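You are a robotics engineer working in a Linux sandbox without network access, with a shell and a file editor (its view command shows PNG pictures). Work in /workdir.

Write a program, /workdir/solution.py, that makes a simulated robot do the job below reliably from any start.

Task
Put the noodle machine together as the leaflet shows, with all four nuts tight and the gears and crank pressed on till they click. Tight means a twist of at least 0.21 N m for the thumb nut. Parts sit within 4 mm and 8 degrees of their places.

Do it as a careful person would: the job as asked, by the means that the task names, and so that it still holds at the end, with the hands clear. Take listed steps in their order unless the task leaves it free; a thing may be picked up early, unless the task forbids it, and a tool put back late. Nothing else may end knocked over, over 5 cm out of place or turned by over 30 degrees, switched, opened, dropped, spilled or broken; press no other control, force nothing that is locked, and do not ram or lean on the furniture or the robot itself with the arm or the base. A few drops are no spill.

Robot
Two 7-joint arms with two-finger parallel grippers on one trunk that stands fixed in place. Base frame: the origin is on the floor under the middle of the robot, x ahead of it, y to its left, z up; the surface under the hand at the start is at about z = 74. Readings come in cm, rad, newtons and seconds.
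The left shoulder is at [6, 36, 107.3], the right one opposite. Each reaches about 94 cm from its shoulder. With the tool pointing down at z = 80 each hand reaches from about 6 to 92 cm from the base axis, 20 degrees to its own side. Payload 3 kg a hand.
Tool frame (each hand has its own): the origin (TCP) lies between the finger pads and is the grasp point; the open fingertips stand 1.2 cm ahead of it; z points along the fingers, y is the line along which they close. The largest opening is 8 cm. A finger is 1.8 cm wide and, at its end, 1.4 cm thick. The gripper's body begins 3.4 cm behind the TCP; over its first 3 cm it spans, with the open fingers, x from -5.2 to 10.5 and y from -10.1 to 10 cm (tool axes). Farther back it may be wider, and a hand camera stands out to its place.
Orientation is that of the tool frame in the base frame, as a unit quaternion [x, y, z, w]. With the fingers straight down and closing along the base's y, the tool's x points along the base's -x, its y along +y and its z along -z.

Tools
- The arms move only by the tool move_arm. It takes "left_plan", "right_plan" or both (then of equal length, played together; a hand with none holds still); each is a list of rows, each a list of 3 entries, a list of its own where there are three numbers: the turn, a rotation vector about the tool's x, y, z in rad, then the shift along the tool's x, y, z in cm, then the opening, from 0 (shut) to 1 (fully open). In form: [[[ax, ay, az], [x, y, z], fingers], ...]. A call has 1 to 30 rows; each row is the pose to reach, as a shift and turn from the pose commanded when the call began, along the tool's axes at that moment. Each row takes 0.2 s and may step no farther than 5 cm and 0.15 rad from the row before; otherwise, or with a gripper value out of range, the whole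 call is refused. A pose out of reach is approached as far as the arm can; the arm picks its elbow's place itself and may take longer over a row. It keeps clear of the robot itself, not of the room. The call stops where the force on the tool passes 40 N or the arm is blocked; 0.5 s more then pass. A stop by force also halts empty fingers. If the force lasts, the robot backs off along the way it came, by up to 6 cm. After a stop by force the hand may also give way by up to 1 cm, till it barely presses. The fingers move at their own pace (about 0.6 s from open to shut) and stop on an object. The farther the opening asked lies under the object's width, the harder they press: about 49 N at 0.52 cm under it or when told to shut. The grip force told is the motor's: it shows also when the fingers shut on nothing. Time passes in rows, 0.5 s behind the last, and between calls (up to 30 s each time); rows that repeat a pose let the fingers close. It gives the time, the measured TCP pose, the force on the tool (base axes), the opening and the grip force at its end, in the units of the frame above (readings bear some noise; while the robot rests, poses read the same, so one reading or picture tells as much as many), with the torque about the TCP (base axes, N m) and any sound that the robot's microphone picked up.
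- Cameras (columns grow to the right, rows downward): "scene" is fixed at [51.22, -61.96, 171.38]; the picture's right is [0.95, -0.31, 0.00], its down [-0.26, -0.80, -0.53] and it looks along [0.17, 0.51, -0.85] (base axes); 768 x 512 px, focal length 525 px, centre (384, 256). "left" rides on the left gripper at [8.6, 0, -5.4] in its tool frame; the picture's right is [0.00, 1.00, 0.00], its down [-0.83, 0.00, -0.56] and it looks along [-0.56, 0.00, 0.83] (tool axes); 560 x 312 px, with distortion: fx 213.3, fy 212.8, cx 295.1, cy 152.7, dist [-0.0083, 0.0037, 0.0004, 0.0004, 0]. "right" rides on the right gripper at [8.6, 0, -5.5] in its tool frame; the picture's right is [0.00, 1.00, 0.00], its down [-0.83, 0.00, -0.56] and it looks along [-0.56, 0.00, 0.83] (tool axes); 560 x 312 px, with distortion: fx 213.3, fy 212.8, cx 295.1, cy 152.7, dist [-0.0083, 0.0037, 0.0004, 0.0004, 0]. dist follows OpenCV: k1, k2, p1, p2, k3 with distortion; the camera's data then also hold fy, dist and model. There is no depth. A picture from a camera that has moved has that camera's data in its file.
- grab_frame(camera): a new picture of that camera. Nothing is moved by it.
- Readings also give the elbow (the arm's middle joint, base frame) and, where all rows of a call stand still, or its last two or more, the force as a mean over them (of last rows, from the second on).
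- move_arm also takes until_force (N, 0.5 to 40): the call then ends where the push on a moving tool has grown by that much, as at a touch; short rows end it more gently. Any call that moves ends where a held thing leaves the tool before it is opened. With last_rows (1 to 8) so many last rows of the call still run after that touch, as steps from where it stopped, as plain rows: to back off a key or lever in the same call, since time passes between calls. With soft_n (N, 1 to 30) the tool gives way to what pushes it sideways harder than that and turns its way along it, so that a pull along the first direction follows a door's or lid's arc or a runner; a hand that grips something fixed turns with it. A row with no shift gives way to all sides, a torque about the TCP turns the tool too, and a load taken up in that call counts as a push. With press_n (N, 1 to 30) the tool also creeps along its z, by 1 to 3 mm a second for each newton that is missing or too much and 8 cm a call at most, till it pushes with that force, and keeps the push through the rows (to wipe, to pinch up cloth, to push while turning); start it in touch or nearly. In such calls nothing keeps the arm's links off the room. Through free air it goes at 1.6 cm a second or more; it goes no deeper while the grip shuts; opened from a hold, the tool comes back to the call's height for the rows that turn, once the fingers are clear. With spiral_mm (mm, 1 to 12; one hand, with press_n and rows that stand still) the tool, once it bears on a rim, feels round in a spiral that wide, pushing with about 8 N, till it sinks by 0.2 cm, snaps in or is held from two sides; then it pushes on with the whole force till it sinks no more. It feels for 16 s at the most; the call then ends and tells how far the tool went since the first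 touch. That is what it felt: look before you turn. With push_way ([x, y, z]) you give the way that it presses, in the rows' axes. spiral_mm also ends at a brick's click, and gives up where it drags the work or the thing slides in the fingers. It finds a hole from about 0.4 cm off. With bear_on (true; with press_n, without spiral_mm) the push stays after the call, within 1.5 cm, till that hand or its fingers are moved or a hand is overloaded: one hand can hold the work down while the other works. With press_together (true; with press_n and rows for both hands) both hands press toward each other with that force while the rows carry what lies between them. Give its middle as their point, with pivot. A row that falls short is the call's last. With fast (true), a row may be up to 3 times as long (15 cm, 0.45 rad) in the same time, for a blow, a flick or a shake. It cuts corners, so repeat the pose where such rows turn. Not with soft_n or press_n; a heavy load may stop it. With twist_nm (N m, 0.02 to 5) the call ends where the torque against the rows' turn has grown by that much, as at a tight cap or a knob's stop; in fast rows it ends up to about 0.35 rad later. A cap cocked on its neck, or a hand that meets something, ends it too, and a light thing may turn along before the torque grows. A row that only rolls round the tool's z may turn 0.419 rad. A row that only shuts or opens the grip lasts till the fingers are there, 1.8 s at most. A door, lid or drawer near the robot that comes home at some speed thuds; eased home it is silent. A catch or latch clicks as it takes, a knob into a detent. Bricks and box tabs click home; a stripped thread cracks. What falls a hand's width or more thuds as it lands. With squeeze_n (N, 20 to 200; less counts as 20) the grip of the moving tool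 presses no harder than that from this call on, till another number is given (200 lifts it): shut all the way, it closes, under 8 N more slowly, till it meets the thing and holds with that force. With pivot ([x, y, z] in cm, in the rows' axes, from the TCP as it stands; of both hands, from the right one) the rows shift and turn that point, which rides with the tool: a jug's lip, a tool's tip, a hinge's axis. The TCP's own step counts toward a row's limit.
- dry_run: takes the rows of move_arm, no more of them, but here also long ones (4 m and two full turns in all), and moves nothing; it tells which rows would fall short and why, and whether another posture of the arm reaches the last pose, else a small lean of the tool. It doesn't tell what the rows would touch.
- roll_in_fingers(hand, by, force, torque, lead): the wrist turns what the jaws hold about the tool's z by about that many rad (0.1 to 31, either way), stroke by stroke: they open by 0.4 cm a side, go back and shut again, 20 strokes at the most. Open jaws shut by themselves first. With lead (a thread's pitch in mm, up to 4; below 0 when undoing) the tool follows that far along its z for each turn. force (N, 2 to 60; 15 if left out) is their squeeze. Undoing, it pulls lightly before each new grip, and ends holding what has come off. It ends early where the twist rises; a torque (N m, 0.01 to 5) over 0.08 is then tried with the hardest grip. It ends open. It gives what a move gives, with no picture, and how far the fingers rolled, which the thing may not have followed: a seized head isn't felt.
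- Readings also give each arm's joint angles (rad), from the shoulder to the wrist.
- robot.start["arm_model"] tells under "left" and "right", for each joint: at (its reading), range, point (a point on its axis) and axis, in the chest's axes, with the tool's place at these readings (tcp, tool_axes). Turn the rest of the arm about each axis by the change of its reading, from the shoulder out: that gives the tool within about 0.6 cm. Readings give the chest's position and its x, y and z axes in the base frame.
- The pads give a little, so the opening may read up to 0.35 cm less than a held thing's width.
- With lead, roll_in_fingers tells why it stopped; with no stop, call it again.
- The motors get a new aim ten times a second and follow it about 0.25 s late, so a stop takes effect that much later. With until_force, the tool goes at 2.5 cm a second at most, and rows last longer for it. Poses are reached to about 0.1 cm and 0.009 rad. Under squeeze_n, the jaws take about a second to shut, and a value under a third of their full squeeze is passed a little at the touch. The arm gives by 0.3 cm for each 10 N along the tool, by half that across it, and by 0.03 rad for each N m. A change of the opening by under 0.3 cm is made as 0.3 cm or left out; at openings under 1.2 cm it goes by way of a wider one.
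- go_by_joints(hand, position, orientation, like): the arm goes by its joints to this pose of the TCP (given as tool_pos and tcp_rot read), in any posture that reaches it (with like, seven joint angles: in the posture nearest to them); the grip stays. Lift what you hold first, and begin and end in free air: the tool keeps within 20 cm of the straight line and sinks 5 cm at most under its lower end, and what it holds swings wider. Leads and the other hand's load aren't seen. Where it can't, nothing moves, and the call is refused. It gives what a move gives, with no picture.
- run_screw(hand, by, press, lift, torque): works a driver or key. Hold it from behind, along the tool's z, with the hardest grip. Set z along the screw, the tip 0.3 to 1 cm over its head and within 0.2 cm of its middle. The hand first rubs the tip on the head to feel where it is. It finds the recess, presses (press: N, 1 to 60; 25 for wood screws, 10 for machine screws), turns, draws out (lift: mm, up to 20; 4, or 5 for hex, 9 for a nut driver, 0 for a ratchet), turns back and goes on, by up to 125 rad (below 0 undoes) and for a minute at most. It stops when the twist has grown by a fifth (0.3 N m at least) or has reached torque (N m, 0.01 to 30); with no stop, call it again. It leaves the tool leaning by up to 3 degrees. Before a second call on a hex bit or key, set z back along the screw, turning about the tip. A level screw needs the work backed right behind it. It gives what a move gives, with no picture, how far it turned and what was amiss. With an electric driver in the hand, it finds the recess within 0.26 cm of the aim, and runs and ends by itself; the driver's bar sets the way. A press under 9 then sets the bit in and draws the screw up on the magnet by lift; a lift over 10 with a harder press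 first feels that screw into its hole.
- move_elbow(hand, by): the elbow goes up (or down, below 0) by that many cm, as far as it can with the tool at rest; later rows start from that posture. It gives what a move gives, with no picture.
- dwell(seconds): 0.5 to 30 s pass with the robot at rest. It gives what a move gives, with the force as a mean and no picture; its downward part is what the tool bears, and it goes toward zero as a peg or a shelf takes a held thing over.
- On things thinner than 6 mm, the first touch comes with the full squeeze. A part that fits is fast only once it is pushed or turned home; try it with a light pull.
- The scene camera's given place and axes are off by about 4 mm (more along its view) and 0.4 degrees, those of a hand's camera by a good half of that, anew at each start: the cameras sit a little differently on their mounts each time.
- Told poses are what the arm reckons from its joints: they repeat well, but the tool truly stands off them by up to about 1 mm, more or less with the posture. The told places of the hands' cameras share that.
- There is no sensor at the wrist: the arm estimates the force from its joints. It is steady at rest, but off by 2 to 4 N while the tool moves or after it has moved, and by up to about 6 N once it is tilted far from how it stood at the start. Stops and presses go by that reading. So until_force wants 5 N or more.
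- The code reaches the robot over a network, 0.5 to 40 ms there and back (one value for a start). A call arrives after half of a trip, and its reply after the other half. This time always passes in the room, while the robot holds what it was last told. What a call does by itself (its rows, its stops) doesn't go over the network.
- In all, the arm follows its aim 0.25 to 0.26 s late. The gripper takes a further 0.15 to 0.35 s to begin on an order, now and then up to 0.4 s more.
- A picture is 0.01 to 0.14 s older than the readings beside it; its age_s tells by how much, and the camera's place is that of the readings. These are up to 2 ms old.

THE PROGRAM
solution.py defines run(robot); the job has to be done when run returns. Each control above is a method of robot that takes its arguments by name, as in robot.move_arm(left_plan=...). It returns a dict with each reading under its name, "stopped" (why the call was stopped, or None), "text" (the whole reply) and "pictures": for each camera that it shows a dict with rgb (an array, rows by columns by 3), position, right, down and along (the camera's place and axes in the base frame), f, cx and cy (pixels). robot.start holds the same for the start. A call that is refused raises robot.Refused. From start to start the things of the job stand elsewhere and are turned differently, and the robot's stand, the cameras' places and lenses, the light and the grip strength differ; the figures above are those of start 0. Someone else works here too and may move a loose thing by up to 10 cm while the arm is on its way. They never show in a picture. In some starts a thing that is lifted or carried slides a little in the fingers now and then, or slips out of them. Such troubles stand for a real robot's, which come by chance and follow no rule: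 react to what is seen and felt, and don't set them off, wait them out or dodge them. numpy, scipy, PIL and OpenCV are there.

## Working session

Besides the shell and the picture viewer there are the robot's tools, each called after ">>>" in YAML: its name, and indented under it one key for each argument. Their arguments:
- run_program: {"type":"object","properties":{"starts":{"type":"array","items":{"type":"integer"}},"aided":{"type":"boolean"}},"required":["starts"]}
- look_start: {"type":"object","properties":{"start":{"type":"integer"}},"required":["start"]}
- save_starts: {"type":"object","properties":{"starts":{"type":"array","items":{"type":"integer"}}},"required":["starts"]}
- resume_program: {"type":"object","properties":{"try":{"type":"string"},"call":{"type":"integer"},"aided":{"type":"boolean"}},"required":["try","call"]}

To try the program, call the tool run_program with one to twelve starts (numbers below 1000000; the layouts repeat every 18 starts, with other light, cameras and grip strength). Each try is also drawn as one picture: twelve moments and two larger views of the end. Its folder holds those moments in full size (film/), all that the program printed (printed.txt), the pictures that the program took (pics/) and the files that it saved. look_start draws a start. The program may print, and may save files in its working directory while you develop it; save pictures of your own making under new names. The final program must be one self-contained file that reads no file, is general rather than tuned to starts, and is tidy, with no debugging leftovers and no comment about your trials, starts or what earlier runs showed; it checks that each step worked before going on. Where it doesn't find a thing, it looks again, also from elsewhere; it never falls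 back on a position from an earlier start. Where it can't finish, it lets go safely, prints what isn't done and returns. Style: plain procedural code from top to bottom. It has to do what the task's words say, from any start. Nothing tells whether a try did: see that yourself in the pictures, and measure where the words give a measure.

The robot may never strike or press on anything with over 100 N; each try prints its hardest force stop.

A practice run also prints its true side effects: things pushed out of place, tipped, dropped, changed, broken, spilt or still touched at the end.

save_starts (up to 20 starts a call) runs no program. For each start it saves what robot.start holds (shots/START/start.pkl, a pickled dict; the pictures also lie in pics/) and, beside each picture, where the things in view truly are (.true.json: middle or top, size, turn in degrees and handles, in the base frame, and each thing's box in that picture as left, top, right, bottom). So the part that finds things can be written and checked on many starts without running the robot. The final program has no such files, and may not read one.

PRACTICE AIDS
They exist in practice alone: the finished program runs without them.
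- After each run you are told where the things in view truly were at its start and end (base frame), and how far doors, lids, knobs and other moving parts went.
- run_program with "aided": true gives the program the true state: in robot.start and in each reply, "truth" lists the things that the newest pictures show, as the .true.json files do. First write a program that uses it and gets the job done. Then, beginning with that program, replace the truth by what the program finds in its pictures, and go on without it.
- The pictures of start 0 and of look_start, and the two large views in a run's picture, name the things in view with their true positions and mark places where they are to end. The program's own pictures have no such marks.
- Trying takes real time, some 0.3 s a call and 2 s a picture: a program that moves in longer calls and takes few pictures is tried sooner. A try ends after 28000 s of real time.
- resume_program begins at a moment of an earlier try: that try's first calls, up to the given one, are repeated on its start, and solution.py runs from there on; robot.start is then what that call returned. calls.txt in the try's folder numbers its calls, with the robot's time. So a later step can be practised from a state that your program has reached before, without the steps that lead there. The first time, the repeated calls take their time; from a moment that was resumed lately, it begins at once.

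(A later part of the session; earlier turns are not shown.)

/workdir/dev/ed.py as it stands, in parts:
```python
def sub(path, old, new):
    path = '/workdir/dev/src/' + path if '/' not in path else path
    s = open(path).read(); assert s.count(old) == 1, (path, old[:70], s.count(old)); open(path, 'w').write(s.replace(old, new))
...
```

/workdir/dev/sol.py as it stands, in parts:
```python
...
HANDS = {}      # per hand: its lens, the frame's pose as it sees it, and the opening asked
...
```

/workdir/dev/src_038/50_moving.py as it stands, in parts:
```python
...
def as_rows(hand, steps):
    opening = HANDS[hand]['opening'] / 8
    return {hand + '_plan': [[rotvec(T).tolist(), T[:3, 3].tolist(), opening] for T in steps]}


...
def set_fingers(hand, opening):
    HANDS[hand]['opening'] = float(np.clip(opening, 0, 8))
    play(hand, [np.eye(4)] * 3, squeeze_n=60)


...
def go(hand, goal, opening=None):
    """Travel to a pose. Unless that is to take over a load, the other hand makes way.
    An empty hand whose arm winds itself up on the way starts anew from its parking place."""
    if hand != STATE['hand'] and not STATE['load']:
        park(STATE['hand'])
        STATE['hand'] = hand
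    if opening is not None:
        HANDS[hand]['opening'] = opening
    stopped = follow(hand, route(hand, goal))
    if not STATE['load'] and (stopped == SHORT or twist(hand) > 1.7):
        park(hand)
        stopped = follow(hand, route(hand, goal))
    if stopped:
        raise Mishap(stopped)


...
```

```bash
cd /workdir/dev; cat src/40_planning.py
```

```text
# ------------------------------------------------------------------ what is known

STATE = {}      # the robot, its last readings, the frame's pose, the hand at work and its load
HANDS = {}      # per hand: its lens, the frame's pose as it sees it, and the opening asked
PARTS = []      # each: kind, model, pose T (None while lost or held), and whether it is fitted


def table():
    return STATE['frame'][2, 3]


def others(part):
    """The frame and every other part whose place is known, as models with poses."""
    return [(FRAME, STATE['frame'])] + [(other['model'], other['T']) for other in PARTS
                                        if other is not part and other['T'] is not None]


def blockers(part):
    return [moved(T, model['solids']) for model, T in others(part)]


def obstacles(part):
    points = np.vstack([apply(T, model['skin']) for model, T in others(part)] + STATE['cradles'])
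    return points[points[:, 2] > table() + 0.3]


def middle_of(model, T):
    return apply(T, model['skin'].mean(0))


# ------------------------------------------------------------------ reach and room

STANDOFF = 7            # a part is looked at from this far back along the tool
WRIST = 20.7            # and this far back lies the wrist
STROKE = 4.5            # a part that cannot be taken is drawn this far at a time
HAND_SKIN = skin(HAND, 1.2)


def side_of(hand):
    return 1 if hand == 'left' else -1


def nearest_hand(point):
    return min(SHOULDERS, key=lambda hand: np.linalg.norm(point - SHOULDERS[hand]))


def slack(hand, T):
    """How much farther the arm could stretch at a pose of the tool."""
    wrist = T[:3, 3] - WRIST * T[:3, 2] - SHOULDERS[hand]
    along = wrist @ T[:3, 2]
    return 71.9 - np.hypot(along, np.linalg.norm(wrist - along * T[:3, 2]) - 8.8)


def attitude(hand, T):
    """The tool's tilt from straight down (x, y) and its yaw, in rad and without a jump within the
    wrist's range, and how far that yaw lies from the middle of the range."""
    tilt = unit(np.array([T[1, 2], -T[0, 2], 0])) * np.arccos(np.clip(-T[2, 2], -1, 1))
    level = nudge(np.r_[0, 0, 0, -tilt]) @ T @ DOWN
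    out = unit((T[:3, 3] - SHOULDERS[hand])[:2])
    middle = np.arctan2(out[1], out[0]) - 0.785 * side_of(hand) - 0.7 * tilt[:2] @ out
    off = (np.arctan2(level[1, 0], level[0, 0]) - middle + np.pi) % (2 * np.pi) - np.pi
    return np.r_[tilt[:2], middle + off], off


def gap(solids, T, points):
    """The room, up to 2 cm, between solids at a pose and the table or any of the points."""
    solids = moved(T, solids)
    reach = (np.abs(solids[:, 3:12].reshape(-1, 3, 3)) * solids[:, None, 12:15]).sum(2)
    rods = solids[:, 15] > 0
    slope = np.abs(solids[rods, 11])
    reach[rods, 2] = solids[rods, 14] * slope + solids[rods, 12] * np.sqrt(1 - np.minimum(slope, 1) ** 2)
    low, high = (solids[:, :3] - reach).min(0), (solids[:, :3] + reach).max(0)
    if low[2] < table():
        return low[2] - table()
    points = points[points[:, 2] > low[2] - 2]
    points = points[((points > low - 2) & (points < high + 2)).all(1)]
    return min(2, low[2] - table(), distance(solids, points).min(initial=2))


def strain(hand, T):
    """What a pose of the tool costs the arm; endless where it is out of reach. The wrist tilts
    outward only so far, and tilted any other way it loses some of its roll at one end."""
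    wrist, spare = T[:3, 3] - WRIST * T[:3, 2], slack(hand, T)
    if T[2, 2] > 0.05 or wrist[2] < table() + 10.5:
        return np.inf
    if spare < 0.15 or slack(hand, T @ shift(z=-STANDOFF)) < -0.4:
        return np.inf
    turn, off = attitude(hand, T)
    tilt, out = np.hypot(*turn[:2]) * unit(T[:2, 2]), (wrist - SHOULDERS[hand])[:2]
    outward = max(0, tilt @ unit(out))
    lost = min(2.2 * np.linalg.norm(tilt - outward * unit(out)), 1.15)
    if outward > 0.26 + 0.013 * np.linalg.norm(out) or not lost - 2.75 < off * side_of(hand) < 2.75:
        return np.inf
    return max(0, 1 - spare) + 0.3 * np.linalg.norm(tilt) + 0.1 * off ** 2


def crowding(T, width, points, place):
    """What it costs that the hand comes close to things on its way in; endless where it hits."""
    tips = np.vstack([fingers(width), fingers(width + (RELEASE if 'way' in place else PLAY))])
    way, cost = place.get('way', -STANDOFF * T[:3, 2]), 0
    for back in (0, 0.35, 0.7, 1):
        for solids, least, ample in ((tips, 0.03, 0.3), (HAND, 0.2, 1.2)):
            room = gap(solids, pose(back * way) @ T, points)
            if room < least:
                return np.inf
            cost = max(cost, 3 * max(0, 1 - room / ample) ** 2)
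    return cost


# ------------------------------------------------------------------ planning a carry
# A place is a dict with the part's pose T there; a seat also has its way out.
# A carry tells the part, the hand, the grasp, the tool's poses to take and to leave it, and the goal.

def misgiving(part, T):
    """What a pose of the tool costs for being like those at which something has gone wrong."""
    return sum(max(0, 1 - apart(T, wrong)[0] / 15) * np.prod(np.diag(T.T @ wrong)[1:3]) ** 10
               for wrong in part['mishaps'])


def best_hold(hand, part, grasp, place, points):
    """The cheapest pose of the tool that holds the part at a place with a grasp, and its cost.
    It is kept with the place, since that is tried with many others."""
    if (hand, id(grasp)) not in place:
        options = [(pose(drop * UP) @ place['T'] @ turn @ grasp['tool'], drop)
                   for turn in place.get('turns', part['model']['turns']) for drop in place.get('drops', [0])]
        options = [(T, drop) for T, drop in options if abs(T[2, 1]) < 0.6 or 'way' in place]
        costs = [strain(hand, T) + 1.5 * drop + misgiving(part, T) for T, drop in options]
        best = np.inf, None
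        for index in np.argsort(costs):
            if costs[index] < best[0]:
                cost = costs[index] + crowding(options[index][0], grasp['width'], points, place)
                best = (cost, options[index][0]) if cost < best[0] else best
        place[hand, id(grasp)] = best
    return place[hand, id(grasp)]


def hands_at(T):
    """The hands that may get to a place."""
    return [hand for hand in SHOULDERS if np.linalg.norm((T[:3, 3] - SHOULDERS[hand])[:2]) < 91]


def best_carry(part, grasps, start, goal, points, limit=np.inf):
    """The cheapest carry with one hand from one place to another, or None."""
    best = None
    for grasp in grasps:
        for hand in sorted(set(hands_at(start['T'])) & set(hands_at(goal['T']))):
            cost = grasp['cost'] + (0.3 if hand != STATE['hand'] else 0)
            for place in sorted((start, goal), key=lambda place: 'spare' in place):
                allowed = cost < limit and (grasp['seats'] or 'way' not in goal)
                cost += best_hold(hand, part, grasp, place, points)[0] if allowed else np.inf
            if cost < limit:
                limit = cost
                best = dict(part=part, hand=hand, grasp=grasp, take=start[hand, id(grasp)][1],
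                            leave=goal[hand, id(grasp)][1], goal=goal, cost=cost)
    return best


def holds_at(part, grasps, place, points):
    """The ways to hold a part at a place, the cheapest first."""
    holds = [(hand, grasp, *best_hold(hand, part, grasp, place, points))
             for hand in hands_at(place['T']) for grasp in grasps if grasp['seats'] or 'way' not in place]
    holds = [dict(part=part, hand=hand, grasp=grasp, take=T, leave=T, goal=place, cost=cost + grasp['cost'])
             for hand, grasp, cost, T in holds if cost < np.inf]
    return sorted(holds, key=lambda hold: hold['cost'])


def hands_fit(giver_width, taker_width, taker):
    """Whether two hands keep clear of each other as they meet and part; the taker's pose is
    given in the giver's axes."""
    tips = skin(whole_hand(taker_width)[len(HAND):], 0.4)
    for T in (taker, taker @ shift(z=-2), shift(z=2) @ taker):
        for points, least in ((HAND_SKIN, 0.7), (tips, 0.3)):
            if distance(whole_hand(giver_width), apply(T, points)).min() < least:
                return False
    return True


def meetings(carry, points):
    """Poses beside the frame for the hand that gives a part, at which the other can take it."""
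    giver, taker, solids = carry['giver'], carry['taker'], whole_hand(8)
    side = side_of(giver['hand'])
    spot = STATE['frame'][:3, 3] + (-7, 19 * np.sign(giver['take'][1, 3] - STATE['frame'][1, 3]), 0)
    for height in range(16, 32, 3):
        options = [pose(spot + height * UP) @ spin('x', -side * tilt) @ DOWN @ spin('z', roll)
                   for tilt in (90, 75, 60, 45) for roll in range(0, 360, 15)]
        options = [(strain(giver['hand'], T) + strain(carry['hand'], T @ taker) + abs((T @ taker)[0, 2]), T)
                   for T in options if side * (T @ taker)[1, 2] > 0.5]
        for cost, T in sorted(options, key=lambda option: option[0])[:8]:
            if cost < 2.5 and all(gap(solids, at @ shift(z=back), points) > 1.4
                                  for at in (T, T @ taker) for back in (0, -STANDOFF)):
                yield T


def best_hand_over(part, start, goals, points):
    """A carry in which one hand, the giver, picks the part up and the other takes it from the far
    side. The taker's pose is told in the giver's axes."""
    model, seconds, options = part['model'], {}, []
    for hold in (hold for goal in goals for hold in holds_at(part, model['grasps'], goal, points)):
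        seconds.setdefault((hold['hand'], id(hold['grasp'])), hold)
    for first in holds_at(part, model['pinches'], start, points)[:30]:
        for second in (second for second in seconds.values() if second['hand'] != first['hand']):
            for turn in model['turns'][::len(model['turns']) // 4 or 1]:
                taker = inverse(first['grasp']['tool']) @ turn @ second['grasp']['tool']
                if taker[2, 2] < 0.05:
                    cost = first['cost'] + second['cost'] + 3 + 2 * (1 + taker[2, 2])
                    options.append(dict(second, giver=first, taker=taker, cost=cost))
    for carry in sorted(options, key=lambda carry: carry['cost'])[:300]:
        if hands_fit(carry['giver']['grasp']['width'], carry['grasp']['width'], carry['taker']):
            if any(True for _ in meetings(carry, points)):
                return carry
    return None


def where_it_lies(part, T):
    """A strap may be taken with the hand leaning across it, for it rolls flat in the pads."""
    place = dict(T=T)
    if part['kind'] == 'strap' and T[2, 2] > 0.7:
        place['turns'] = [turn @ shift(z=0.4) @ spin('x', lean) @ shift(z=-0.4)
                          for turn in TWO_WAYS for lean in range(-20, 21, 2)]
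    return place


def spare_places(part, rest, near, points, room=1.5):
    """Free places for the part on the table among the other parts. Those near a point come first,
    those in front of the frame's middle, toward the table's edge, come later."""
    spots = lattice(np.arange(50, 96, 2.0), np.arange(-60, 61, 2.0))
    spots = spots[[cv2.pointPolygonTest(STATE['bare'], tuple(spot), False) >= 0 for spot in spots]]
    repeats = len(part['model']['turns']) if abs(rest[2, 2]) > 0.99 else 1
    in_front = np.maximum(STATE['frame'][0, 3] - 6 - spots[:, 0], 0)
    for x, y in spots[np.argsort(np.linalg.norm(spots - near[:2], axis=1) + 1.5 * in_front)]:
        for yaw in range(0, 360 // repeats, 45):
            T = shift(x, y, table()) @ spin('z', yaw) @ rest
            if gap(part['model']['solids'], shift(z=2) @ T, points + 2 * UP) > room:
                yield dict(where_it_lies(part, T), spare=True)


def handy():
    """A point on the table to which both hands can get."""
    return apply(STATE['frame'], (-9, -19, 0))


def roomy_places(part, points):
    """A few handy places with much room, for a fallen part as it lies."""
    as_it_lies = resting(part['model']['skin'], pose(rotation=part['T'][:3, :3]))
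    return islice(spare_places(part, as_it_lies, handy(), points, 1.99), 12)


def first_of(options):
    return next(filter(None, options), None)


def cheapest(carries):
    return min(filter(None, carries), key=lambda carry: carry['cost'], default=None)


def plan_by_table(part, start, seat, points, limit):
    """The first leg of a way to the seat on which the part is set down and taken anew."""
    grasps, best, tried = part['model']['grasps'], None, 0
    if not holds_at(part, grasps, start, points) or not holds_at(part, grasps, seat, points):
        return None
    for spare in islice(spare_places(part, part['model']['upright'], part['T'][:3, 3], points), 1200):
        second = best_carry(part, grasps, spare, seat, points, limit)
        first = second and best_carry(part, grasps, start, spare, points, limit - second['cost'])
        if first:
            limit = first['cost'] + second['cost']
            best = dict(first, cost=limit)
        tried += best is not None
        if tried > 25:
            break
    return best


def plan_rescue(part, start, seat, points):
    """A carry that brings a fallen part upright, or at least to where that can be done."""
    model = part['model']
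    if not holds_at(part, model['pinches'], start, points):
        return None
    spares, goals = list(islice(spare_places(part, model['upright'], handy(), points), 240)), [seat]
    for hand in SHOULDERS:
        goals += islice((spare for spare in spares if any(
            hold['hand'] == hand for hold in holds_at(part, model['grasps'], spare, points))), 6)

    def righting(place):
        return (cheapest(best_carry(part, model['pinches'], place, goal, points) for goal in goals)
                or best_hand_over(part, place, goals, points))

    shifts = (best_carry(part, model['pinches'], start, spare, points) for spare in roomy_places(part, points))
    return righting(start) or first_of(carry for carry in shifts if carry and righting(carry['goal']))


def best_touch(hand, spot, way, points):
    """The pose in which the shut fingertips best draw a spot along a way, or None. They touch
    with an edge, and by choice trail behind the leaning hand."""
    trailing, best = pose(spot) @ spin('z', np.degrees(np.arctan2(way[1], way[0]))), (np.inf, None)
    for roll, edge in ((0, 0.9), (90, 1.4), (-90, 1.4)):
        for yaw, lean in sorted(lattice(range(-180, 180, 15), range(15, 56, 5)), key=lambda pair: abs(pair[0])):
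            T = trailing @ spin('z', yaw) @ spin('y', lean) @ DOWN @ shift(edge, 0, -1.2) @ spin('z', roll)
            cost = (abs(yaw) + abs(roll)) / 60 + abs(lean - 40) / 30 + strain(hand, T)
            if cost < best[0]:
                cost += crowding(T, 0, points, {}) + crowding(pose(way) @ T, 0, points, {})
                best = (cost, T) if cost < best[0] else best
    return best[1]


def plan_drag(part):
    """A stroke of the fingertips on a part's top that draws it into reach, away from the frame or,
    if it lies on the rollers, away from the walls. A strap is drawn only across its length, so that
    it stays on its rest. The other parts are touched behind their middle, or they would tip."""
    model, T, points = part['model'], part['T'], obstacles(part)
    middle, surface = middle_of(model, T), apply(T, model['skin'])
    core = surface[np.linalg.norm((surface - middle)[:, :2], axis=1) < 1.3]
    top = core[core[:, 2] > core[:, 2].max() - 0.1].mean(0)
    hand, frame = nearest_hand(top), moved(STATE['frame'], box((-11.5, 15), (-13, 11), (0, 20)))
    on_rollers = surface[:, 2].min() > table() + 6

    def awkward(way):
        if on_rollers:
            return abs(apply(inverse(STATE['frame']), top + way)[1])
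        far = np.linalg.norm((top + way - SHOULDERS[hand])[:2])
        return 2 * max(0, far - 76) + max(0, 12 - distance(frame, (top + way)[None])[0])

    turns, ahead = ([T @ turn for turn in TWO_WAYS], 0.18) if part['kind'] == 'strap' else (ROUND, -0.45)
    ways = sorted((STROKE * unit(turn[:3, 1] * (1, 1, 0)) for turn in turns), key=awkward)
    in_the_way = np.vstack([points, surface[surface[:, 2] > top[2] + 0.4]])
    for way in (way for way in ways if awkward(way) < awkward(0) - 1):
        stations = [pose(share * way + (2 + 0.4 * on_rollers) * UP) @ T for share in (0.5, 1)]
        if min(gap(model['solids'], station, points + 2 * UP) for station in stations) <= 0.1:
            continue
        for aside in (0, 2, -2):
            spot = top + aside * unit(np.cross(UP, way))
            if not aside or distance(moved(T, model['solids']), spot[None])[0] < 0.1:
                touch = best_touch(hand, spot + ahead * unit(way), way, in_the_way)
                if touch is not None:
                    return dict(part=part, hand=hand, touch=touch, way=way)
    return None


def plan_clearing(part):
    """A carry that takes a close neighbour of a hemmed-in part away to a spare place."""
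    solids = moved(part['T'], part['model']['solids'])
    loose = [other for other in PARTS if other is not part and other['T'] is not None and not other['fitted']]
    rooms = [distance(solids, apply(other['T'], other['model']['skin'])).min() for other in loose]
    for other in [loose[k] for k in np.argsort(rooms) if rooms[k] < 5]:
        model, start, points = other['model'], where_it_lies(other, other['T']), obstacles(other)
        if holds_at(other, model['grasps'], start, points):
            for spare in islice(spare_places(other, model['upright'], other['T'][:3, 3], points), 400):
                far = apart(spare['T'], part['T'])[0] > 13
                carry = far and best_carry(other, model['grasps'], start, spare, points)
                if carry:
                    return carry
    return None


def plan_grab(part):
    """A carry that takes an awkwardly lying part to a spare place, gripping it from above across
    whatever comes between the fingers."""
    model, T, points, grasps = part['model'], part['T'], obstacles(part), []
    for yaw, lean, back in lattice(range(0, 360, 15), (0, 20, -20), (0, 0.4, 0.8, 1.15)):
        over = pose(middle_of(model, T)) @ spin('z', yaw) @ spin('y', lean) @ DOWN @ shift(z=-back)
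        x, y, z = apply(inverse(over) @ T, model['skin']).T
        y = y[(np.abs(x) < 0.9) & (z < 1.2)]
        if len(y) > 9 and np.ptp(y) < 8 - PLAY:
            grasps.append(dict(tool=inverse(T) @ over @ shift(y=y.min() + np.ptp(y) / 2), width=np.ptp(y),
                               cost=3 * back + abs(lean) / 20, seats=False, rough=True))
    start = dict(T=T, turns=[np.eye(4)])
    return first_of(best_carry(part, grasps, start, dict(spare, turns=[np.eye(4)]), points)
                    for spare in roomy_places(part, points))


def plan(parts, seat):
    """Choose among like parts and plan the next carry: straight to the seat if that is easy."""
    cases = [(part, where_it_lies(part, part['T']), dict(seat), obstacles(part)) for part in parts]
    best = None
    for part, *case in cases:
        best = best_carry(part, part['model']['grasps'], *case, best['cost'] if best else np.inf) or best
    if best is None or best['cost'] > 6:
        for case in cases:
            best = plan_by_table(*case, best['cost'] if best else np.inf) or best
    return best or cheapest(plan_rescue(*case) for case in cases)


def seat_of(kind, T, way):
    """A roller may be let go a little over its seat, where the fingers have more room."""
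    seat = dict(T=STATE['frame'] @ T, way=STATE['frame'][:3, :3] @ (way + 1.2 * unit(way)))
    if 'roller' in kind:
        seat['drops'] = np.arange(0, 2.1, 0.25)
    return seat
```

```bash
cd /workdir/dev; cat src/60_finding.py
```

```text
# ------------------------------------------------------------------ finding the things

AREAS = {'right': (52, -62, 98, 2), 'left': (52, 2, 98, 62)}
SEEN = 0.45             # a part counts as seen where this share of its edges shows
FAINT = 0.3             # this share will do if it shows nowhere better, as in a shadow


def table_views(hand):
    y = 28 * side_of(hand)
    return [shift(x, y, table() + height) @ spin('y', tilt) @ DOWN
            for x, height, tilt in ((66, 30, 15), (64, 18, 15), (78, 18, 5))]


def survey(hand):
    """Picture the table and the frame, and calibrate the hand's camera on the frame."""
    side, lens = side_of(hand), HANDS[hand]['lens']
    pictures = look_from(hand, table_views(hand))
    for x, y in ((66, 4), (60, 12), (72, -4)):
        views = pictures + look_from(hand, [shift(x, side * y, table() + 30) @ spin('y', 15) @ DOWN])
        lens['mount'] = CAMERAS[hand]
        lens['mount'] = find_mount(views)
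        frame = guess_frame([views[0], views[-1]], STATE['frame'])
        target = apply(frame, (-1.5, 3, 8))
        views += look_from(hand, [viewpoint(hand, target, away, side * yaw, lean) for away, yaw, lean in (
            (22, 0, 15), (21, 0, -30), (22, -90, -20), (24, -90, 15), (22, 70, -15))])
        HANDS[hand]['frame'], merit = calibrate(views, frame)
        note(f'survey {hand} {merit:.2f}', HANDS[hand]['frame'])
        if merit > 0.5:
            return pictures
    raise Mishap('the frame is not to be found')


def seats_of(kind):
    return [STATE['frame'] @ T for name, T, _ in STEPS if name == kind]


def sits_in(kind, T, seats):
    return any(misfit(MODELS[kind], T, seat) < 0.5 for seat in seats)


def assign(parts, found, least=SEEN):
    """Give lost parts the best sightings that no other thing accounts for."""
    for merit, kind, T in sorted(found, key=lambda entry: -entry[0]):
        lost = [part for part in parts if part['kind'] == kind and part['T'] is None]
        things = others(None)[sits_in(kind, T, seats_of(kind)):]
        if lost and merit > least and not any(overlap(MODELS[kind], T, *thing) for thing in things):
            lost[0].update(T=T, merit=merit)
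            note(f'spotted {kind} {merit:.2f}', T)


def mask_known(pictures):
    """Blank out the fingers and the things whose place is known."""
    for picture in pictures:
        picture['open'] = free_of(picture, np.vstack([moved(picture['tool'], fingers(8)), *blockers(None)]))
    return pictures


def picture_frame():
    """Pictures of the frame from all round, and from high enough for anything that lies on it."""
    target = apply(STATE['frame'], (0, 0, 9))
    return look_from('left', [viewpoint('left', target, 27, yaw, lean)
                              for yaw, lean in ((-130, 0), (-70, 10), (0, 15), (60, 10))])


def find_everything():
    """Find the frame and the parts. What else the pictures show is background.
    The table is known to be bare between the small parts."""
    pictures = {hand: survey(hand) for hand in ('right', 'left')}
    STATE['frame'] = HANDS['right']['frame']
    long_parts = [part for part in PARTS if part['kind'].endswith(('roller', 'strap'))]
    small_parts = [part for part in PARTS if not part['kind'].endswith(('roller', 'strap'))]
    for hand, parts in (('left', long_parts), ('right', small_parts)):
        found = []
        for kind, count in Counter(part['kind'] for part in parts).items():
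            found += sightings(kind, pictures[hand], AREAS[hand], table(), blockers(None), count)
        assign(parts, found)
    for T in (part['T'] for part in PARTS if 'roller' in part['kind'] and part['T'] is not None):
        STATE['cradles'].append(apply(shift(z=table() - T[2, 3]) @ T @ inverse(LYING), CRADLE))
    STATE['background'] = {hand: mask_known(views) for hand, views in pictures.items()}
    corners = [part['T'][:3, 3] for part in small_parts if part['T'] is not None]
    corners += list(apply(STATE['frame'], lattice((-11.5, 15), span(9.8), [0])))
    STATE['bare'] = cv2.convexHull(np.float32(corners)[:, :2].copy())


def measure(part, pictures):
    """Measure a resting part once more. Where the pictures show that it is gone, it is lost."""
    before = part['T']
    T, merit = fit_about(part['model'], before, pictures, (1.2, 1.2, 0.1, 0.5, 0.5, 15), blockers(part), AROUND)
    note(f"close {part['kind']} {merit:.2f}", inverse(before) @ T, pictures[0], T)
    borne_out = merit > SEEN or merit > min(0.33, 0.6 * part['merit']) and apart(before, T)[0] < 0.4
    part.update(T=T if borne_out else None, last=before)


def inspect(kind, spot):
    """Look at a spot from three open sides for a lost part, which may have pushed its neighbours.
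    Returns the sightings of it."""
    hand, solids = nearest_hand(spot), np.vstack(blockers(None))

    def blocked(T):
        return strain(hand, T) == np.inf or hidden(solids, (T @ CAMERAS[hand])[:3, 3], spot[None], 0)[0]

    views = {yaw: feasible(hand, viewpoint(hand, spot, 16, yaw, 0)) for yaw in (70, 0, -70, 35, -35, 105, -105)}
    yaws = sorted(views, key=lambda yaw: blocked(views[yaw]))[:3]
    pictures = look_from(hand, [views[yaw] for yaw in sorted(yaws, reverse=True)])
    for other in PARTS:
        if other['T'] is not None and not other['fitted'] and np.linalg.norm(other['T'][:3, 3] - spot) < 8:
            measure(other, pictures)
    [note(f"inspect {kind}", spot_pose, picture) for picture in pictures for spot_pose in [pose(spot)]]
    return identify(kind, pictures, (*(spot[:2] - 2.5), *(spot[:2] + 2.5)), table(), blockers(None))


def over_frame(T):
    x, y, z = apply(inverse(STATE['frame']), T[:3, 3])
    return abs(x) < 21 and abs(y) < 20 and z > 8


def inspect_frame(kind):
    """Look for a lost part on the frame, where it shows as a change. Returns the sightings of it."""
    pictures = picture_frame()
    [note(f"frame {kind}", None, picture) for picture in pictures + STATE['before']]
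    for picture, before in zip(pictures, STATE['before']):
        keep_changes(picture, before, MODELS[kind]['colour'])
    return identify_tumbled(kind, pictures, STATE['frame'][:3, 3], blockers(None), seats_of(kind))


def search(part):
    """Look for a lost part: on the frame if it was lost over it, round where it was last, and
    then all over the table."""
    model, found = part['model'], []
    if 'last' in part and over_frame(part['last']):
        found = inspect_frame(part['kind'])
        assign([part], found)
        if part['T'] is not None:
            return
    rounds = [(hand, table_views(hand), AREAS[hand]) for hand in AREAS]
    if 'last' in part:
        last = part['last'][:3, 3] * (1, 1, 0) + (table() + 2) * UP
        hand = nearest_hand(last)
        views = [viewpoint(hand, last, 27, yaw, -15) for yaw in (-45, 0, 45)]
        rounds.insert(0, (hand, views, (max(last[0] - 16, AREAS[hand][0]), last[1] - 16, *(last[:2] + 16))))
        rounds.sort(key=lambda entry: entry[0] != hand)
    for hand, views, area in rounds:
        pictures = mask_known(look_from(hand, views))
        background = STATE['background'][hand] if 'last' in part else []
        [note(f"search {part['kind']}", None, picture) for picture in pictures]
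        for T, _ in guesses(model, model['rests'], pictures, area, table(), blockers(None), 3, 180, background):
            found += inspect(part['kind'], middle_of(model, T)) if hands_at(T) else []
            assign([part], found)
            if part['T'] is not None:
                return
    assign([part], found, FAINT)
    if part['T'] is None:
        part['missing'] = True
        print(f"a {part['kind']} is not to be found")


def look_closely(hand, part):
    """Measure a part just before taking it. Returns how it lies off from what was known."""
    measure(part, [look(hand)])
    if part['T'] is None:
        raise Mishap('it is not where it was')
    return part['T'] @ inverse(part['last'])


SLIDES = [shift(x=x, z=z) @ spin('y', angle) for x, z, angle in (
    (0.6, 0, 0), (-0.6, 0, 0), (0, 0.5, 0), *((0, 0, side * angle) for angle in (7, 16, 28) for side in SIDES))]


def measure_load(hand):
    """Measure how the held part sits in the fingers, where it may have slid or turned, and tell
    whether it could be made out. The grooves in the pads hold an upright round part in their middle."""
    part, picture = STATE['load'], look(hand)
    centred = part['model']['turns'] is ROUND and abs(part['held'][2, 2]) > 0.99
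    T, merit = fit_about(part['model'], picture['tool'] @ part['held'], [picture],
                         (0.04 if centred else 0.5, 0.05, 0.3, 0.7, 4, 0.7), blockers(part),
                         SLIDES[2 * centred:], picture['tool'])
    note(f"held {part['kind']} {merit:.2f}", inverse(picture['tool']) @ T @ inverse(part['held']), picture, T)
    if merit > 0.3:
        part['held'] = inverse(picture['tool']) @ T
    return merit > 0.3


def check_seat(hand, part):
    """Make sure by pictures that a part sits in its seat; if not, it counts as loose or lost."""
    seat, pictures = part['T'], []
    for turn in (0, 25):
        pictures += look_from(hand, [shift(z=4) @ tool(hand) @ spin('z', turn)]) if turn else [look(hand)]
        T, merit = fit(part['model'], seat, pictures, (0.5, 0.5, 0.5, 4, 4, 4), blockers(part))
        note(f"seat {part['kind']} {merit:.2f}", inverse(seat) @ T, pictures[-1], T)
        off, turned = apart(T, pose(part.get('proud', 0) * UP) @ seat)
        if merit > 0.35 and off < 0.35 + 0.4 * (part['kind'] == 'nut') and turned < 5:
            return
    part.update(T=T if merit > SEEN else None, last=seat, fitted=False)
    raise Mishap('it does not sit right')
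```

```bash
cd /workdir/dev; cat src/70_job.py; cat t49.py; cat t37.py; cat ed.py
```

```text
# ------------------------------------------------------------------ handling the parts

def holds(hand):
    return HANDS[hand]['opening'] == 0 and reading(hand, 'grip_width') > 0.15


def grips(hand, width):
    return holds(hand) and -0.45 < reading(hand, 'grip_width') - width < 0.3


def check_grip(hand):
    if not holds(hand):
        raise Mishap('it has slipped')


def reach_in(hand, T, grasp):
    """Bring the fingers gently round a part and shut them. Tells whether they hold it."""
    if feel(hand, T @ shift(z=-3.5)) > 0.3 or feel(hand, T) > 0.3:
        raise Mishap('the fingers met something on their way in')
    set_fingers(hand, 0)
    note(f"gripped {reading(hand, 'finger_force')}", inverse(T) @ tool(hand))
    if holds(hand) if 'rough' in grasp else grips(hand, grasp['width']):
        return True
    set_fingers(hand, max(grasp['width'], reading(hand, 'grip_width')) + PLAY)
    return False


def take(carry):
    """Look at the part from close by, take it and lift it. Tells whether it lay as planned."""
    part, hand, grasp = carry['part'], carry['hand'], carry['grasp']
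    go(hand, carry['take'] @ shift(z=-STANDOFF), grasp['width'] + PLAY)
    T = look_closely(hand, part) @ carry['take']
    off = apart(T, carry['take'])[0]
    if off > 0.8 or off > 0.12 and strain(hand, T) + crowding(T, grasp['width'], obstacles(part), {}) == np.inf:
        return False
    home = T @ inverse(grasp['tool']), part['T']
    part.update(home=home, T=None, held=inverse(grasp['tool']), width=grasp['width'])
    if not reach_in(hand, T, grasp):
        raise Mishap('the fingers did not close on it as they should')
    STATE['load'] = part
    move(hand, shift(z=3) @ tool(hand), 0.8)
    check_grip(hand)
    return True


def hand_over(carry):
    """Hold the load out where both arms can get to, and take it with the other hand."""
    part, pinch, grasp = carry['part'], carry['giver']['grasp'], carry['grasp']
    giver, taker, back = carry['giver']['hand'], carry['hand'], shift(z=-2 * STANDOFF)
    HANDS[taker]['opening'] = grasp['width'] + PLAY
    for T in meetings(carry, obstacles(None)):
        target = T @ carry['taker']
        if can_meet(giver, route(giver, T), taker, route(taker, target @ back) + [target]):
            break
    else:
        raise Mishap('the hands cannot meet')
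    go(giver, T)
    check_grip(giver)
    measure_load(giver)
    T = tool(giver) @ part['held'] @ pinch['tool'] @ carry['taker']
    T, free = HANDS[taker]['frame'] @ inverse(HANDS[giver]['frame']) @ T, taker
    try:
        go(taker, T @ back)
        if not reach_in(taker, T, grasp):
            raise Mishap('the other hand did not get hold of it')
        STATE['hand'], free = taker, giver
        part.update(home=None, held=inverse(grasp['tool']), width=grasp['width'])
        set_fingers(giver, pinch['width'] + PLAY)
    finally:
        draw_back(free, 2 * STANDOFF)
        park(free)
    check_grip(taker)


def release(hand, T, play):
    """Leave the load at a pose."""
    part, STATE['load'] = STATE['load'], None
    part['T'] = T
    set_fingers(hand, max(part['width'], reading(hand, 'grip_width')) + play)


def draw_back(hand, by=STANDOFF):
    move(hand, tool(hand) @ shift(z=-2.5), 0.8)
    move(hand, within_reach(hand, tool(hand) @ shift(z=2.5 - by)))


def set_down(hand, T, lies):
    """Stand the load on the table or its rest: it is lowered to a pose, and settles as it lies."""
    part = STATE['load']
    go(hand, shift(z=4) @ T @ inverse(part['held']))
    check_grip(hand)
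    measure_load(hand)
    move(hand, within_reach(hand, shift(z=1.5) @ T @ inverse(part['held'])))
    feel(hand, shift(z=-0.3) @ T @ inverse(part['held']), force=6, step=0.15)
    release(hand, lies, PLAY)
    draw_back(hand)


def put_away(hand):
    """Put the load back where it lay or, if it has been turned over since, on a spare place."""
    part, points = STATE['load'], obstacles(None)
    if part['home']:
        return set_down(hand, *part['home'])
    grasp = dict(tool=inverse(part['held']), width=part['width'])
    for place in spare_places(part, part['model']['upright'], tool(hand)[:3, 3], points):
        cost, T = best_hold(hand, part, grasp, place, points)
        if cost < np.inf:
            return set_down(hand, T @ part['held'], place['T'])
    raise Mishap('there is no place to put it down')


def drag(part, hand, touch, way):
    """Draw a part along with the shut fingertips on its top. Any but a strap may tip or roll
    on the way, so it has to be looked for afterwards."""
    go(hand, touch @ shift(z=-STANDOFF), 0)
    touch = look_closely(hand, part) @ touch
    move(hand, within_reach(hand, shift(z=1.5) @ touch, 0))
    feel(hand, shift(z=-0.3) @ touch, force=6, step=0.15)
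    axes = tool(hand)[:3, :3]
    play(hand, [pose(way @ axes * k / 10) for k in range(1, 11)], press_n=7, push_way=(-UP @ axes).tolist())
    part['last'] = pose((tool(hand) - touch)[:3, 3] * (1, 1, 0)) @ part['T']
    part['T'] = part['last'] if part['kind'] == 'strap' else None
    move(hand, shift(z=4) @ tool(hand))


# ------------------------------------------------------------------ fitting the parts

# How far over its seat a part stops when it is merely put on, and how much more it may be.
STOPS = {'roller': (0, 0.6), 'keeper': (0, 0.25), 'strap': (0, 0.4), 'nut': (0.68, 0.25),
         'gear': (0, 0.6), 'crank': (0, 0.6), 'chute': (0, 0.3)}
CLICKING = ('gear', 'crank')
PITCH = 0.1 / (2 * np.pi)       # how far a nut sinks for each rad


def check_load(hand, goal, carry):
    """Measure the load, and make sure that it can still be seated as it sits in the fingers."""
    part = carry['part']
    check_grip(hand)
    if not grips(hand, part['width']):
        raise Mishap('it has turned in the fingers')
    if not measure_load(hand) and not part['mishaps']:
        raise Mishap('it cannot be made out in the fingers')
    T = goal @ inverse(part['held'])
    slid, turned = apart(part['held'], inverse(carry['grasp']['tool']))
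    if slid > 0.3 or turned > 3:
        if strain(hand, T) + crowding(T, part['width'], obstacles(part), carry['goal']) == np.inf:
            raise Mishap('it has slid too far in the fingers')


def insert(hand, goal, carry):
    """Feel the load into its seat. After a miss, measure it again and aim a little to the side."""
    part, way = carry['part'], carry['goal']['way']
    out, (stop, leeway) = unit(way), STOPS[part['kind'].split()[-1]]
    across = np.array([unit(np.cross(out, axis)) for axis in ((1, 0, 0), np.cross(out, (1, 0, 0)))])
    for aside in ((0, 0), (0, 0), (0.12, 0), (-0.12, 0), (0, 0.12), (0, -0.12)):
        check_load(hand, goal, carry)
        target = pose(stop * out + aside @ across) @ goal @ inverse(part['held'])
        move(hand, pose(way - (stop + 0.6) * out) @ target)
        beyond = 0 if 'roller' in part['kind'] else 0.25
        short = feel(hand, pose(-beyond * out) @ target, force=7, step=0.3) - beyond
        check_grip(hand)
        note(f'short {short:.2f}', inverse(target) @ tool(hand))
        if short > leeway and 'roller' not in part['kind']:
            short = (push(hand, -out, 10, spiral_mm=2) - target)[:3, 3] @ out
            check_grip(hand)
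            note(f'spiral {short:.2f}', inverse(target) @ tool(hand))
        if -0.6 < short < leeway:
            return
        move(hand, pose(way - (stop + short) * out) @ tool(hand), 0.5)
    raise Mishap('it does not go into its seat')


def press_home(hand, way):
    """Press a gear or the crank on, harder and harder, until it clicks."""
    for force, farther in ((15, 0), (23, 0), (30, 0), (30, 0.25), (30, 0.5), (30, 0.8), (30, 1.2)):
        if not STATE['clicked']:
            push(hand, -unit(way), force, farther)
            note(f'pressed {force} {farther}', tool(hand))
    if not STATE['clicked']:
        raise Mishap('it does not click')


def turn_nut(nut, by, torque):
    """Turn a nut on by an angle in rad, or till the twist reaches a torque; tells if it has."""
    hand = nut['hand']
    grip = nut['grip'] @ shift(z=-nut['proud'])
    grip = grip @ spin('z', np.degrees(attitude(hand, grip)[1] - 1.5))
    HANDS[hand]['opening'] = 4
    if apart(tool(hand), grip)[0] > 1:
        go(hand, grip @ shift(z=-3))
    move(hand, grip, 0.6)
    reply = call('roll_in_fingers', hand=hand, by=by, lead=1, torque=torque, force=30)
    note(f"turned {by} {torque} {reply['stopped']} {attitude(hand, tool(hand))[1]:.2f}", inverse(grip) @ tool(hand))
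    rolled = re.search(r'rolled: (\S+)', reply['text'])
    nut['proud'] = max(0, nut['proud'] - PITCH * float(rolled[1] if rolled else 0))
    return 'twist' in (reply['stopped'] or '')


def fit_part(carry):
    """Seat the load and let it go. A nut is run down, but not yet tightened."""
    hand, part, seat = carry['hand'], carry['part'], carry['goal']
    goal = HANDS[hand]['frame'] @ inverse(STATE['frame']) @ carry['leave'] @ inverse(carry['grasp']['tool'])
    if not part['kind'].endswith(CLICKING):
        leave_edge(hand)
    go(hand, pose(seat['way']) @ goal @ inverse(part['held']))
    STATE['clicked'] = False
    try:
        insert(hand, goal, carry)
        if part['kind'].endswith(CLICKING):
            press_home(hand, seat['way'])
    except Mishap:
        follow(hand, between(hand, tool(hand), pose(seat['way']) @ goal @ inverse(part['held']), 0.5))
        raise
    release(hand, pose((seat['T'] - goal)[:3, 3] * UP) @ goal, RELEASE)
    part['fitted'] = True
    if part['kind'] == 'nut':
        part.update(hand=hand, grip=goal @ carry['grasp']['tool'], proud=STOPS['nut'][0])
        set_fingers(hand, 4)
        for _ in range(3):
            turn_nut(part, 12, 0.08)
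    draw_back(hand)
    if not part['kind'].endswith(CLICKING):
        check_seat(hand, part)


def tighten(nut, torque, by, calls):
    """Turn a nut until the twist reaches a torque; tells whether it has."""
    for _ in range(calls):
        try:
            if turn_nut(nut, by, torque):
                draw_back(nut['hand'], 4)
                return True
        except Mishap as mishap:
            print(f'nut: {mishap}')
            recover()
    recover()
    return False


def tighten_nuts():
    """Make both nuts of a strap snug and only then tight, since one alone would tilt the strap.
    A last short twist gives them a margin. Tells whether all four are tight."""
    nuts = [part for part in PARTS if part['kind'] == 'nut']
    for side in SIDES:
        pair = [nut for nut in nuts if side * apply(inverse(STATE['frame']), nut['T'][:3, 3])[1] > 0]
        for nut in pair:
            tighten(nut, 0.08, 12, 6)
        for nut in pair[::-1]:
            nut['tight'] = tighten(nut, 0.25, 6, 6)
        for nut in pair:
            nut['tight'] |= tighten(nut, 0.36, 3, 2)
    return all(nut['tight'] for nut in nuts)


# ------------------------------------------------------------------ the job

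def recover():
    """After a mishap: put away what the fingers still hold once they have had time to shut,
    and get the hand into free air."""
    for attempt in range(4):
        hand, part = STATE['hand'], STATE['load']
        try:
            if part and holds(hand):
                set_fingers(hand, 0)
            if part and holds(hand) and attempt < 3:
                return put_away(hand)
            if part and holds(hand):
                feel(hand, shift(z=table() - tool(hand)[2, 3]) @ tool(hand), force=6)
                set_fingers(hand, part['width'] + PLAY)
            if part:
                part['last'], STATE['load'] = tool(hand), None
            return draw_back(hand, 4)
        except Mishap as mishap:
            print(f'while making good: {mishap}')


def carry_out(carry):
    """A roller, or what was gripped roughly, may roll on the table, so it is to be looked for there."""
    part, goal = carry['part'], carry['goal']
    if not take(carry.get('giver', carry)):
        return
    if 'giver' in carry:
        hand_over(carry)
    if 'way' in goal:
        return fit_part(carry)
    set_down(carry['hand'], carry['leave'] @ inverse(carry['grasp']['tool']), goal['T'])
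    if 'roller' in part['kind'] or 'rough' in carry['grasp']:
        part.update(T=None, last=goal['T'])


def advance(kind, seat):
    """Bring a part of a kind one carry nearer to its seat, and tell whether there was a way to.
    If not, such parts may have been mistaken, so they are to be looked for anew."""
    loose = [part for part in PARTS if part['kind'] == kind and not part['fitted']]
    for part in PARTS:
        needed = part['kind'] == kind and all(other['T'] is None for other in loose)
        if part['T'] is None and (needed or not part.get('missing')):
            search(part)
    loose = [part for part in loose if part['T'] is not None]
    for part in loose:
        if sits_in(kind, part['T'], [seat['T']]) and not kind.endswith(('nut', *CLICKING)):
            note(f'fell into its seat {kind}', inverse(seat['T']) @ part['T'])
            part.update(T=seat['T'], fitted=True)
            return True
    carry = plan(loose, seat)
    stroke = None if carry else first_of(map(plan_drag, sorted(loose, key=lambda part: part['T'][0, 3])))
    if stroke:
        note(f"plan drag {kind} {stroke['hand']} {stroke['way']} False", stroke['touch'])
        drag(**stroke)
        return True
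    carry = carry or first_of(map(plan_clearing, loose)) or first_of(map(plan_grab, loose))
    if carry is None:
        for part in loose:
            part.update(T=None, last=part['T'])
        return False
    note(f"plan {carry['part']['kind']} {carry['hand']} {carry['cost']:.1f} {'giver' in carry} {'way' in carry['goal']}", carry['leave'])
    try:
        carry_out(carry)
    except Mishap:
        carry['part']['mishaps'].append(tool(STATE['hand']))
        raise
    return True


def do_step(kind, T, way):
    """Fit one more part of a kind. Tells whether that worked."""
    fitted, stuck = sum(part['fitted'] for part in PARTS), 0
    for _ in range(20):
        try:
            stuck += not advance(kind, seat_of(kind, T, way))
        except Mishap as mishap:
            print(f'{kind}: {mishap}')
            recover()
        if sum(part['fitted'] for part in PARTS) > fitted or stuck > 2:
            break
    return sum(part['fitted'] for part in PARTS) > fitted


def begin(robot):
    """Until the frame is found, it is taken to be somewhere on the table ahead."""
    STATE.update(robot=robot, readings=dict(robot.start), frame=shift(70, 0, 74),
                 cradles=[], hand='left', load=None, clicked=False)
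    HANDS.update({hand: dict(lens=dict(mount=CAMERAS[hand]), opening=8) for hand in SHOULDERS})
    PARTS[:] = [dict(kind=kind, model=MODELS[kind], T=None, fitted=False, mishaps=[]) for kind, _, _ in STEPS]


def assemble():
    """Go through the leaflet's steps in their order, as far as they work."""
    find_everything()
    for count, (kind, T, way) in enumerate(STEPS):
        if count in (0, len(SLOTS)):
            STATE['before'] = picture_frame()
        if kind == 'red gear' and not tighten_nuts() or not do_step(kind, T, way):
            break


def run(robot):
    begin(robot)
    for action in (assemble, lambda: park(STATE['hand'])):
        try:
            action()
        except Mishap as mishap:
            print(mishap)
    undone = [f"fit a {part['kind']}" for part in PARTS if not part['fitted']]
    undone += ['tighten a nut' for part in PARTS if part['kind'] == 'nut' and not part.get('tight')]
    print('not done: ' + ', '.join(undone) if undone else 'the noodle machine is put together')
from t37 import *
r,d=at('037_start107',int(sys.argv[1]),13);STATE['cradles']=[]
nuts=[p for p in PARTS if p['kind']=='nut' and not p['fitted'] and p['T'] is not None]
n=sum(p['fitted'] for p in PARTS);print(n)
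seat=seat_of(*STEPS[11])
for p in nuts:
    m=p['model'];pts=obstacles(p);st=where_it_lies(p,p['T'])
    h=holds_at(p,m['pinches'],st,pts)
    print(middle_of(m,p['T']).round(1),p['T'][:3,2].round(2),len(h),[(x['hand'],round(x['cost'],1),x['take'][:3,2].round(2)) for x in h[:4]])
    c=plan([p],seat);print(c and (c['hand'],c['cost'],'giver' in c))
    t=time.time();c=plan_grab(p);print(c and (c['hand'],c['cost'],c['grasp']['width'],c['take'].round(2),c['goal']['T'][:3,3]),time.time()-t)
    c=plan_drag(p);print('drag',c and (c['hand'],c['way'],c['touch'].round(2)))
from t27 import *
def at(run,pic,state=8):
    r=load(f'../runs/{run}/state_{state}.pkl');d=pickle.load(open(f'../runs/{run}/dev/{pic:03d}.pkl','rb'))
    PARTS[:]=[dict(p,model=MODELS[p['kind']],mishaps=[]) for p in d['parts']];return r,d
if __name__=='__main__':
    r,d=at('031_start34',int(sys.argv[1]));print(d['text'])
    T=d['picture']['tool']@shift(z=7);print(T.round(2));pts=obstacles([p for p in PARTS if p['kind']=='nut' and not p['fitted']][0])
    for h in range(0,14): print(h,[round(gap(HAND[k:k+1],shift(z=h)@T,pts),1) for k in range(len(HAND))],round(gap(fingers(2.8),shift(z=h)@T,pts),1))
def sub(path, old, new):
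    path = '/workdir/dev/src/' + path if '/' not in path else path
    s = open(path).read(); assert s.count(old) == 1, (path, old[:70], s.count(old)); open(path, 'w').write(s.replace(old, new))
def cut(path, first, last, new):
    """replace from the start of `first` up to (not including) `last`"""
    path = '/workdir/dev/src/' + path if '/' not in path else path
    s = open(path).read(); assert s.count(first) == 1, (first, s.count(first)); a = s.index(first); b = s.index(last, a + 1) if last else len(s)
    open(path, 'w').write(s[:a] + new + s[b:])
```

```bash
cd /workdir/dev; python3 - <<'E'
from ed import *
sub('50_moving.py',"opening = HANDS[hand]['opening'] / 8","opening = min(1, HANDS[hand]['opening'] / 8)")
sub('50_moving.py',"HANDS[hand]['opening'] = float(np.clip(opening, 0, 8))","HANDS[hand]['opening'] = opening")
E
grep -n "opening" src/*.py | head -40; ls ../runs | tail -12; cat lg.sh; grep -n "def identify" -A32 src/30_vision.py | head -120; grep -n "top_up" -B1 -A8 src/30_vision.py | head -60
```

```text
src/20_models.py:202:def fingers(opening):
src/20_models.py:205:    return np.vstack([moved(turn @ shift(y=opening / 2), one) for turn in TWO_WAYS])
src/30_vision.py:32:def make_picture(shot, position, opening, lens):
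src/30_vision.py:36:    picture = dict(tool=pose(position, axes @ LENS[:3, :3].T), lens=lens, opening=opening,
src/30_vision.py:41:        spots = [(0.9, side * (opening / 2 + 1.5 + 0.1 * k), -1.2 - 0.2 * k)
src/30_vision.py:89:        blockers = np.vstack([moved(picture['tool'], fingers(picture['opening'])), *blockers])
src/30_vision.py:171:            picture['open'] = free_of(picture, moved(picture['tool'], fingers(picture['opening'])))
src/40_planning.py:4:HANDS = {}      # per hand: its lens, the frame's pose as it sees it, and the opening asked
src/50_moving.py:31:    opening = min(1, HANDS[hand]['opening'] / 8)
src/50_moving.py:32:    return {hand + '_plan': [[rotvec(T).tolist(), T[:3, 3].tolist(), opening] for T in steps]}
src/50_moving.py:40:def set_fingers(hand, opening):
src/50_moving.py:41:    HANDS[hand]['opening'] = opening
src/50_moving.py:124:    solids = [HAND, fingers(HANDS[hand]['opening']), fingers(reading(hand, 'grip_width'))]
src/50_moving.py:191:def go(hand, goal, opening=None):
src/50_moving.py:197:    if opening is not None:
src/50_moving.py:198:        HANDS[hand]['opening'] = opening
src/70_job.py:4:    return HANDS[hand]['opening'] == 0 and reading(hand, 'grip_width') > 0.15
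src/70_job.py:50:    HANDS[taker]['opening'] = grasp['width'] + PLAY
src/70_job.py:188:    HANDS[hand]['opening'] = 4
src/70_job.py:343:    HANDS.update({hand: dict(lens=dict(mount=CAMERAS[hand]), opening=8) for hand in SHOULDERS})
037_start106
037_start107
037_start108
037_start109
037_start115
037_start116
038_start117
038_start119
038_start120
038_start121
038_start122
038_start123
#!/bin/sh
# lg.sh RUN from to : compact log
sed -e 's/the commanded pose is now the measured one//; s/(the readings are from after the stop)//; s/the force on the tool passed its limit at/FORCE/; s/stopped in row/row/; s/the held thing left the tool/LEFT/; s/ hand)//; s/  */ /g; s/\[ /[/g; s/ \]/]/g' /workdir/runs/$1/log.txt | sed -n "/$2/,/$3/p" | cut -c1-${4:-170}
314:def identify(kind, pictures, area, table, blockers):
315-    """Poses at which a part seems to lie in a small area, each with its merit. It may lie
316-    whichever way up or, if nothing else fits well, lean on something."""
317-    model = MODELS[kind]
318-    fits = [fit(model, T, pictures, RESTING, blockers)
319-            for T, _ in guesses(model, model['rests'], pictures, area, table, blockers, 24, 25)]
320-    if all(merit < 0.6 for _, merit in fits):
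321-        slants = [resting(model['skin'], spin(axis, angle) @ model['upright'])
322-                  for axis in ('x' if model['turns'] is ROUND else 'xy')
323-                  for angle in (-20, 20, 45, 70, 110, 135, 160)]
324-        fits += [(T, merit - 0.05) for T, merit in (
325-            fit(model, T, pictures, LEANING, blockers)
326-            for T, _ in guesses(model, slants, pictures, area, table, blockers, 40, 25))]
327-    for T, _ in sorted(fits, key=lambda entry: -entry[1])[:4]:
328-        T, merit = fit_about(model, T, pictures, LEANING, blockers, AROUND)
329-        fits.append((T, merit - 0.05))
330-    return [(merit * (has_roller_ends(model, T, pictures) if 'roller' in kind else 1), kind, T)
331-            for T, merit in fits]
332-
333-
334-def keep_changes(picture, before, colour):
335-    """Let a colour count only where a picture differs from an earlier one of the same view."""
336-    now, then = (np.log(cv2.GaussianBlur(view['image'], (0, 0), 1.5) + 10) for view in (picture, before))
337-    now -= np.median(now - then, (0, 1))
338-    change = np.maximum(now - cv2.dilate(then, None), cv2.erode(then, None) - now).max(2)
339-    picture[colour] = colour_map(picture, colour) * np.clip(change / 0.06 - 0.3, 0, 1)
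340-
341-
342-def tumbled(model, pictures, middle, blockers):
343-    """Poses round a point, any way up, in which a model fills out what has its colour in the
344-    pictures. Many random poses are improved by ever smaller random steps; the best come first."""
345-    counts, rng = np.array([110, 110, 55]), np.random.default_rng(0)
346-    corner = middle - CELL * counts * (0.5, 0.5, 0)
--
383:def identify_tumbled(kind, pictures, middle, blockers, seats):
384-    """Poses at which a part seems to have come to rest on other things or in one of its seats,
385-    each with its merit. A long part is also tried farther along itself, a roller end for end."""
386-    model, starts = MODELS[kind], list(seats)
387-
388-    def sighting(T):
389-        T, merit = fit(model, T, pictures, LEANING, blockers, reaches=(8, 6, 4, 3, 2, 2))
390-        surface = apply(T, skin(model['coloured'], 1))
391-        surface = surface[distance(np.vstack(blockers), surface) > 0.2]
392-        coloured = colour_share(pictures, model['colour'], surface, 1, blockers).sum() / (len(surface) + 1)
393-        return merit * min(1, 0.4 + coloured), kind, top_up(kind, T)
394-
395-    for T in tumbled(model, pictures, middle, blockers):
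396-        if len(starts) < 30 and all(misfit(model, T, other) > 0.4 for other in starts):
397-            starts.append(T)
398-    found = sorted(map(sighting, starts), key=lambda entry: -entry[0])
399-    ways = [shift(x=along) for along in np.arange(-4, 4.1, 0.8)] if kind == 'strap' else []
400-    if 'roller' in kind:
401-        ways = [shift(z=along) @ spin('y', flip) for along in np.arange(-3.2, 3.3, 0.8) for flip in (0, 180)]
402-    return found + [sighting(T @ way) for _, _, T in found[:2] for way in ways]
403-
404-
405-def misfit(model, T, other_T):
406-    """How far a part at one pose stands out of the room that it takes at another."""
407-    return distance(moved(other_T, model['solids']), apply(T, model['skin'][::3])).max()
408-
409-
410-def overlap(model, T, other, other_T):
411-    gaps = distance(moved(other_T, other['solids']), apply(T, model['skin'][::3]))
412-    return gaps.min() < -0.35 or other is not FRAME and np.mean(gaps < 0.1) > 0.5
413-
414-
375-
376:def top_up(kind, T):
377-    """Of the poses in which a roller or a strap looks the same, the one with its top side up."""
378-    if 'roller' in kind:
379-        return T @ spin('z', np.degrees(np.arctan2(-T[2, 0], T[2, 1])))
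380-    return T @ shift(z=0.8) @ spin('x', 180) if kind == 'strap' and T[2, 2] < 0 else T
381-
382-
383-def identify_tumbled(kind, pictures, middle, blockers, seats):
384-    """Poses at which a part seems to have come to rest on other things or in one of its seats,
--
392-        coloured = colour_share(pictures, model['colour'], surface, 1, blockers).sum() / (len(surface) + 1)
393:        return merit * min(1, 0.4 + coloured), kind, top_up(kind, T)
394-
395-    for T in tumbled(model, pictures, middle, blockers):
396-        if len(starts) < 30 and all(misfit(model, T, other) > 0.4 for other in starts):
397-            starts.append(T)
398-    found = sorted(map(sighting, starts), key=lambda entry: -entry[0])
399-    ways = [shift(x=along) for along in np.arange(-4, 4.1, 0.8)] if kind == 'strap' else []
400-    if 'roller' in kind:
401-        ways = [shift(z=along) @ spin('y', flip) for along in np.arange(-3.2, 3.3, 0.8) for flip in (0, 180)]
```

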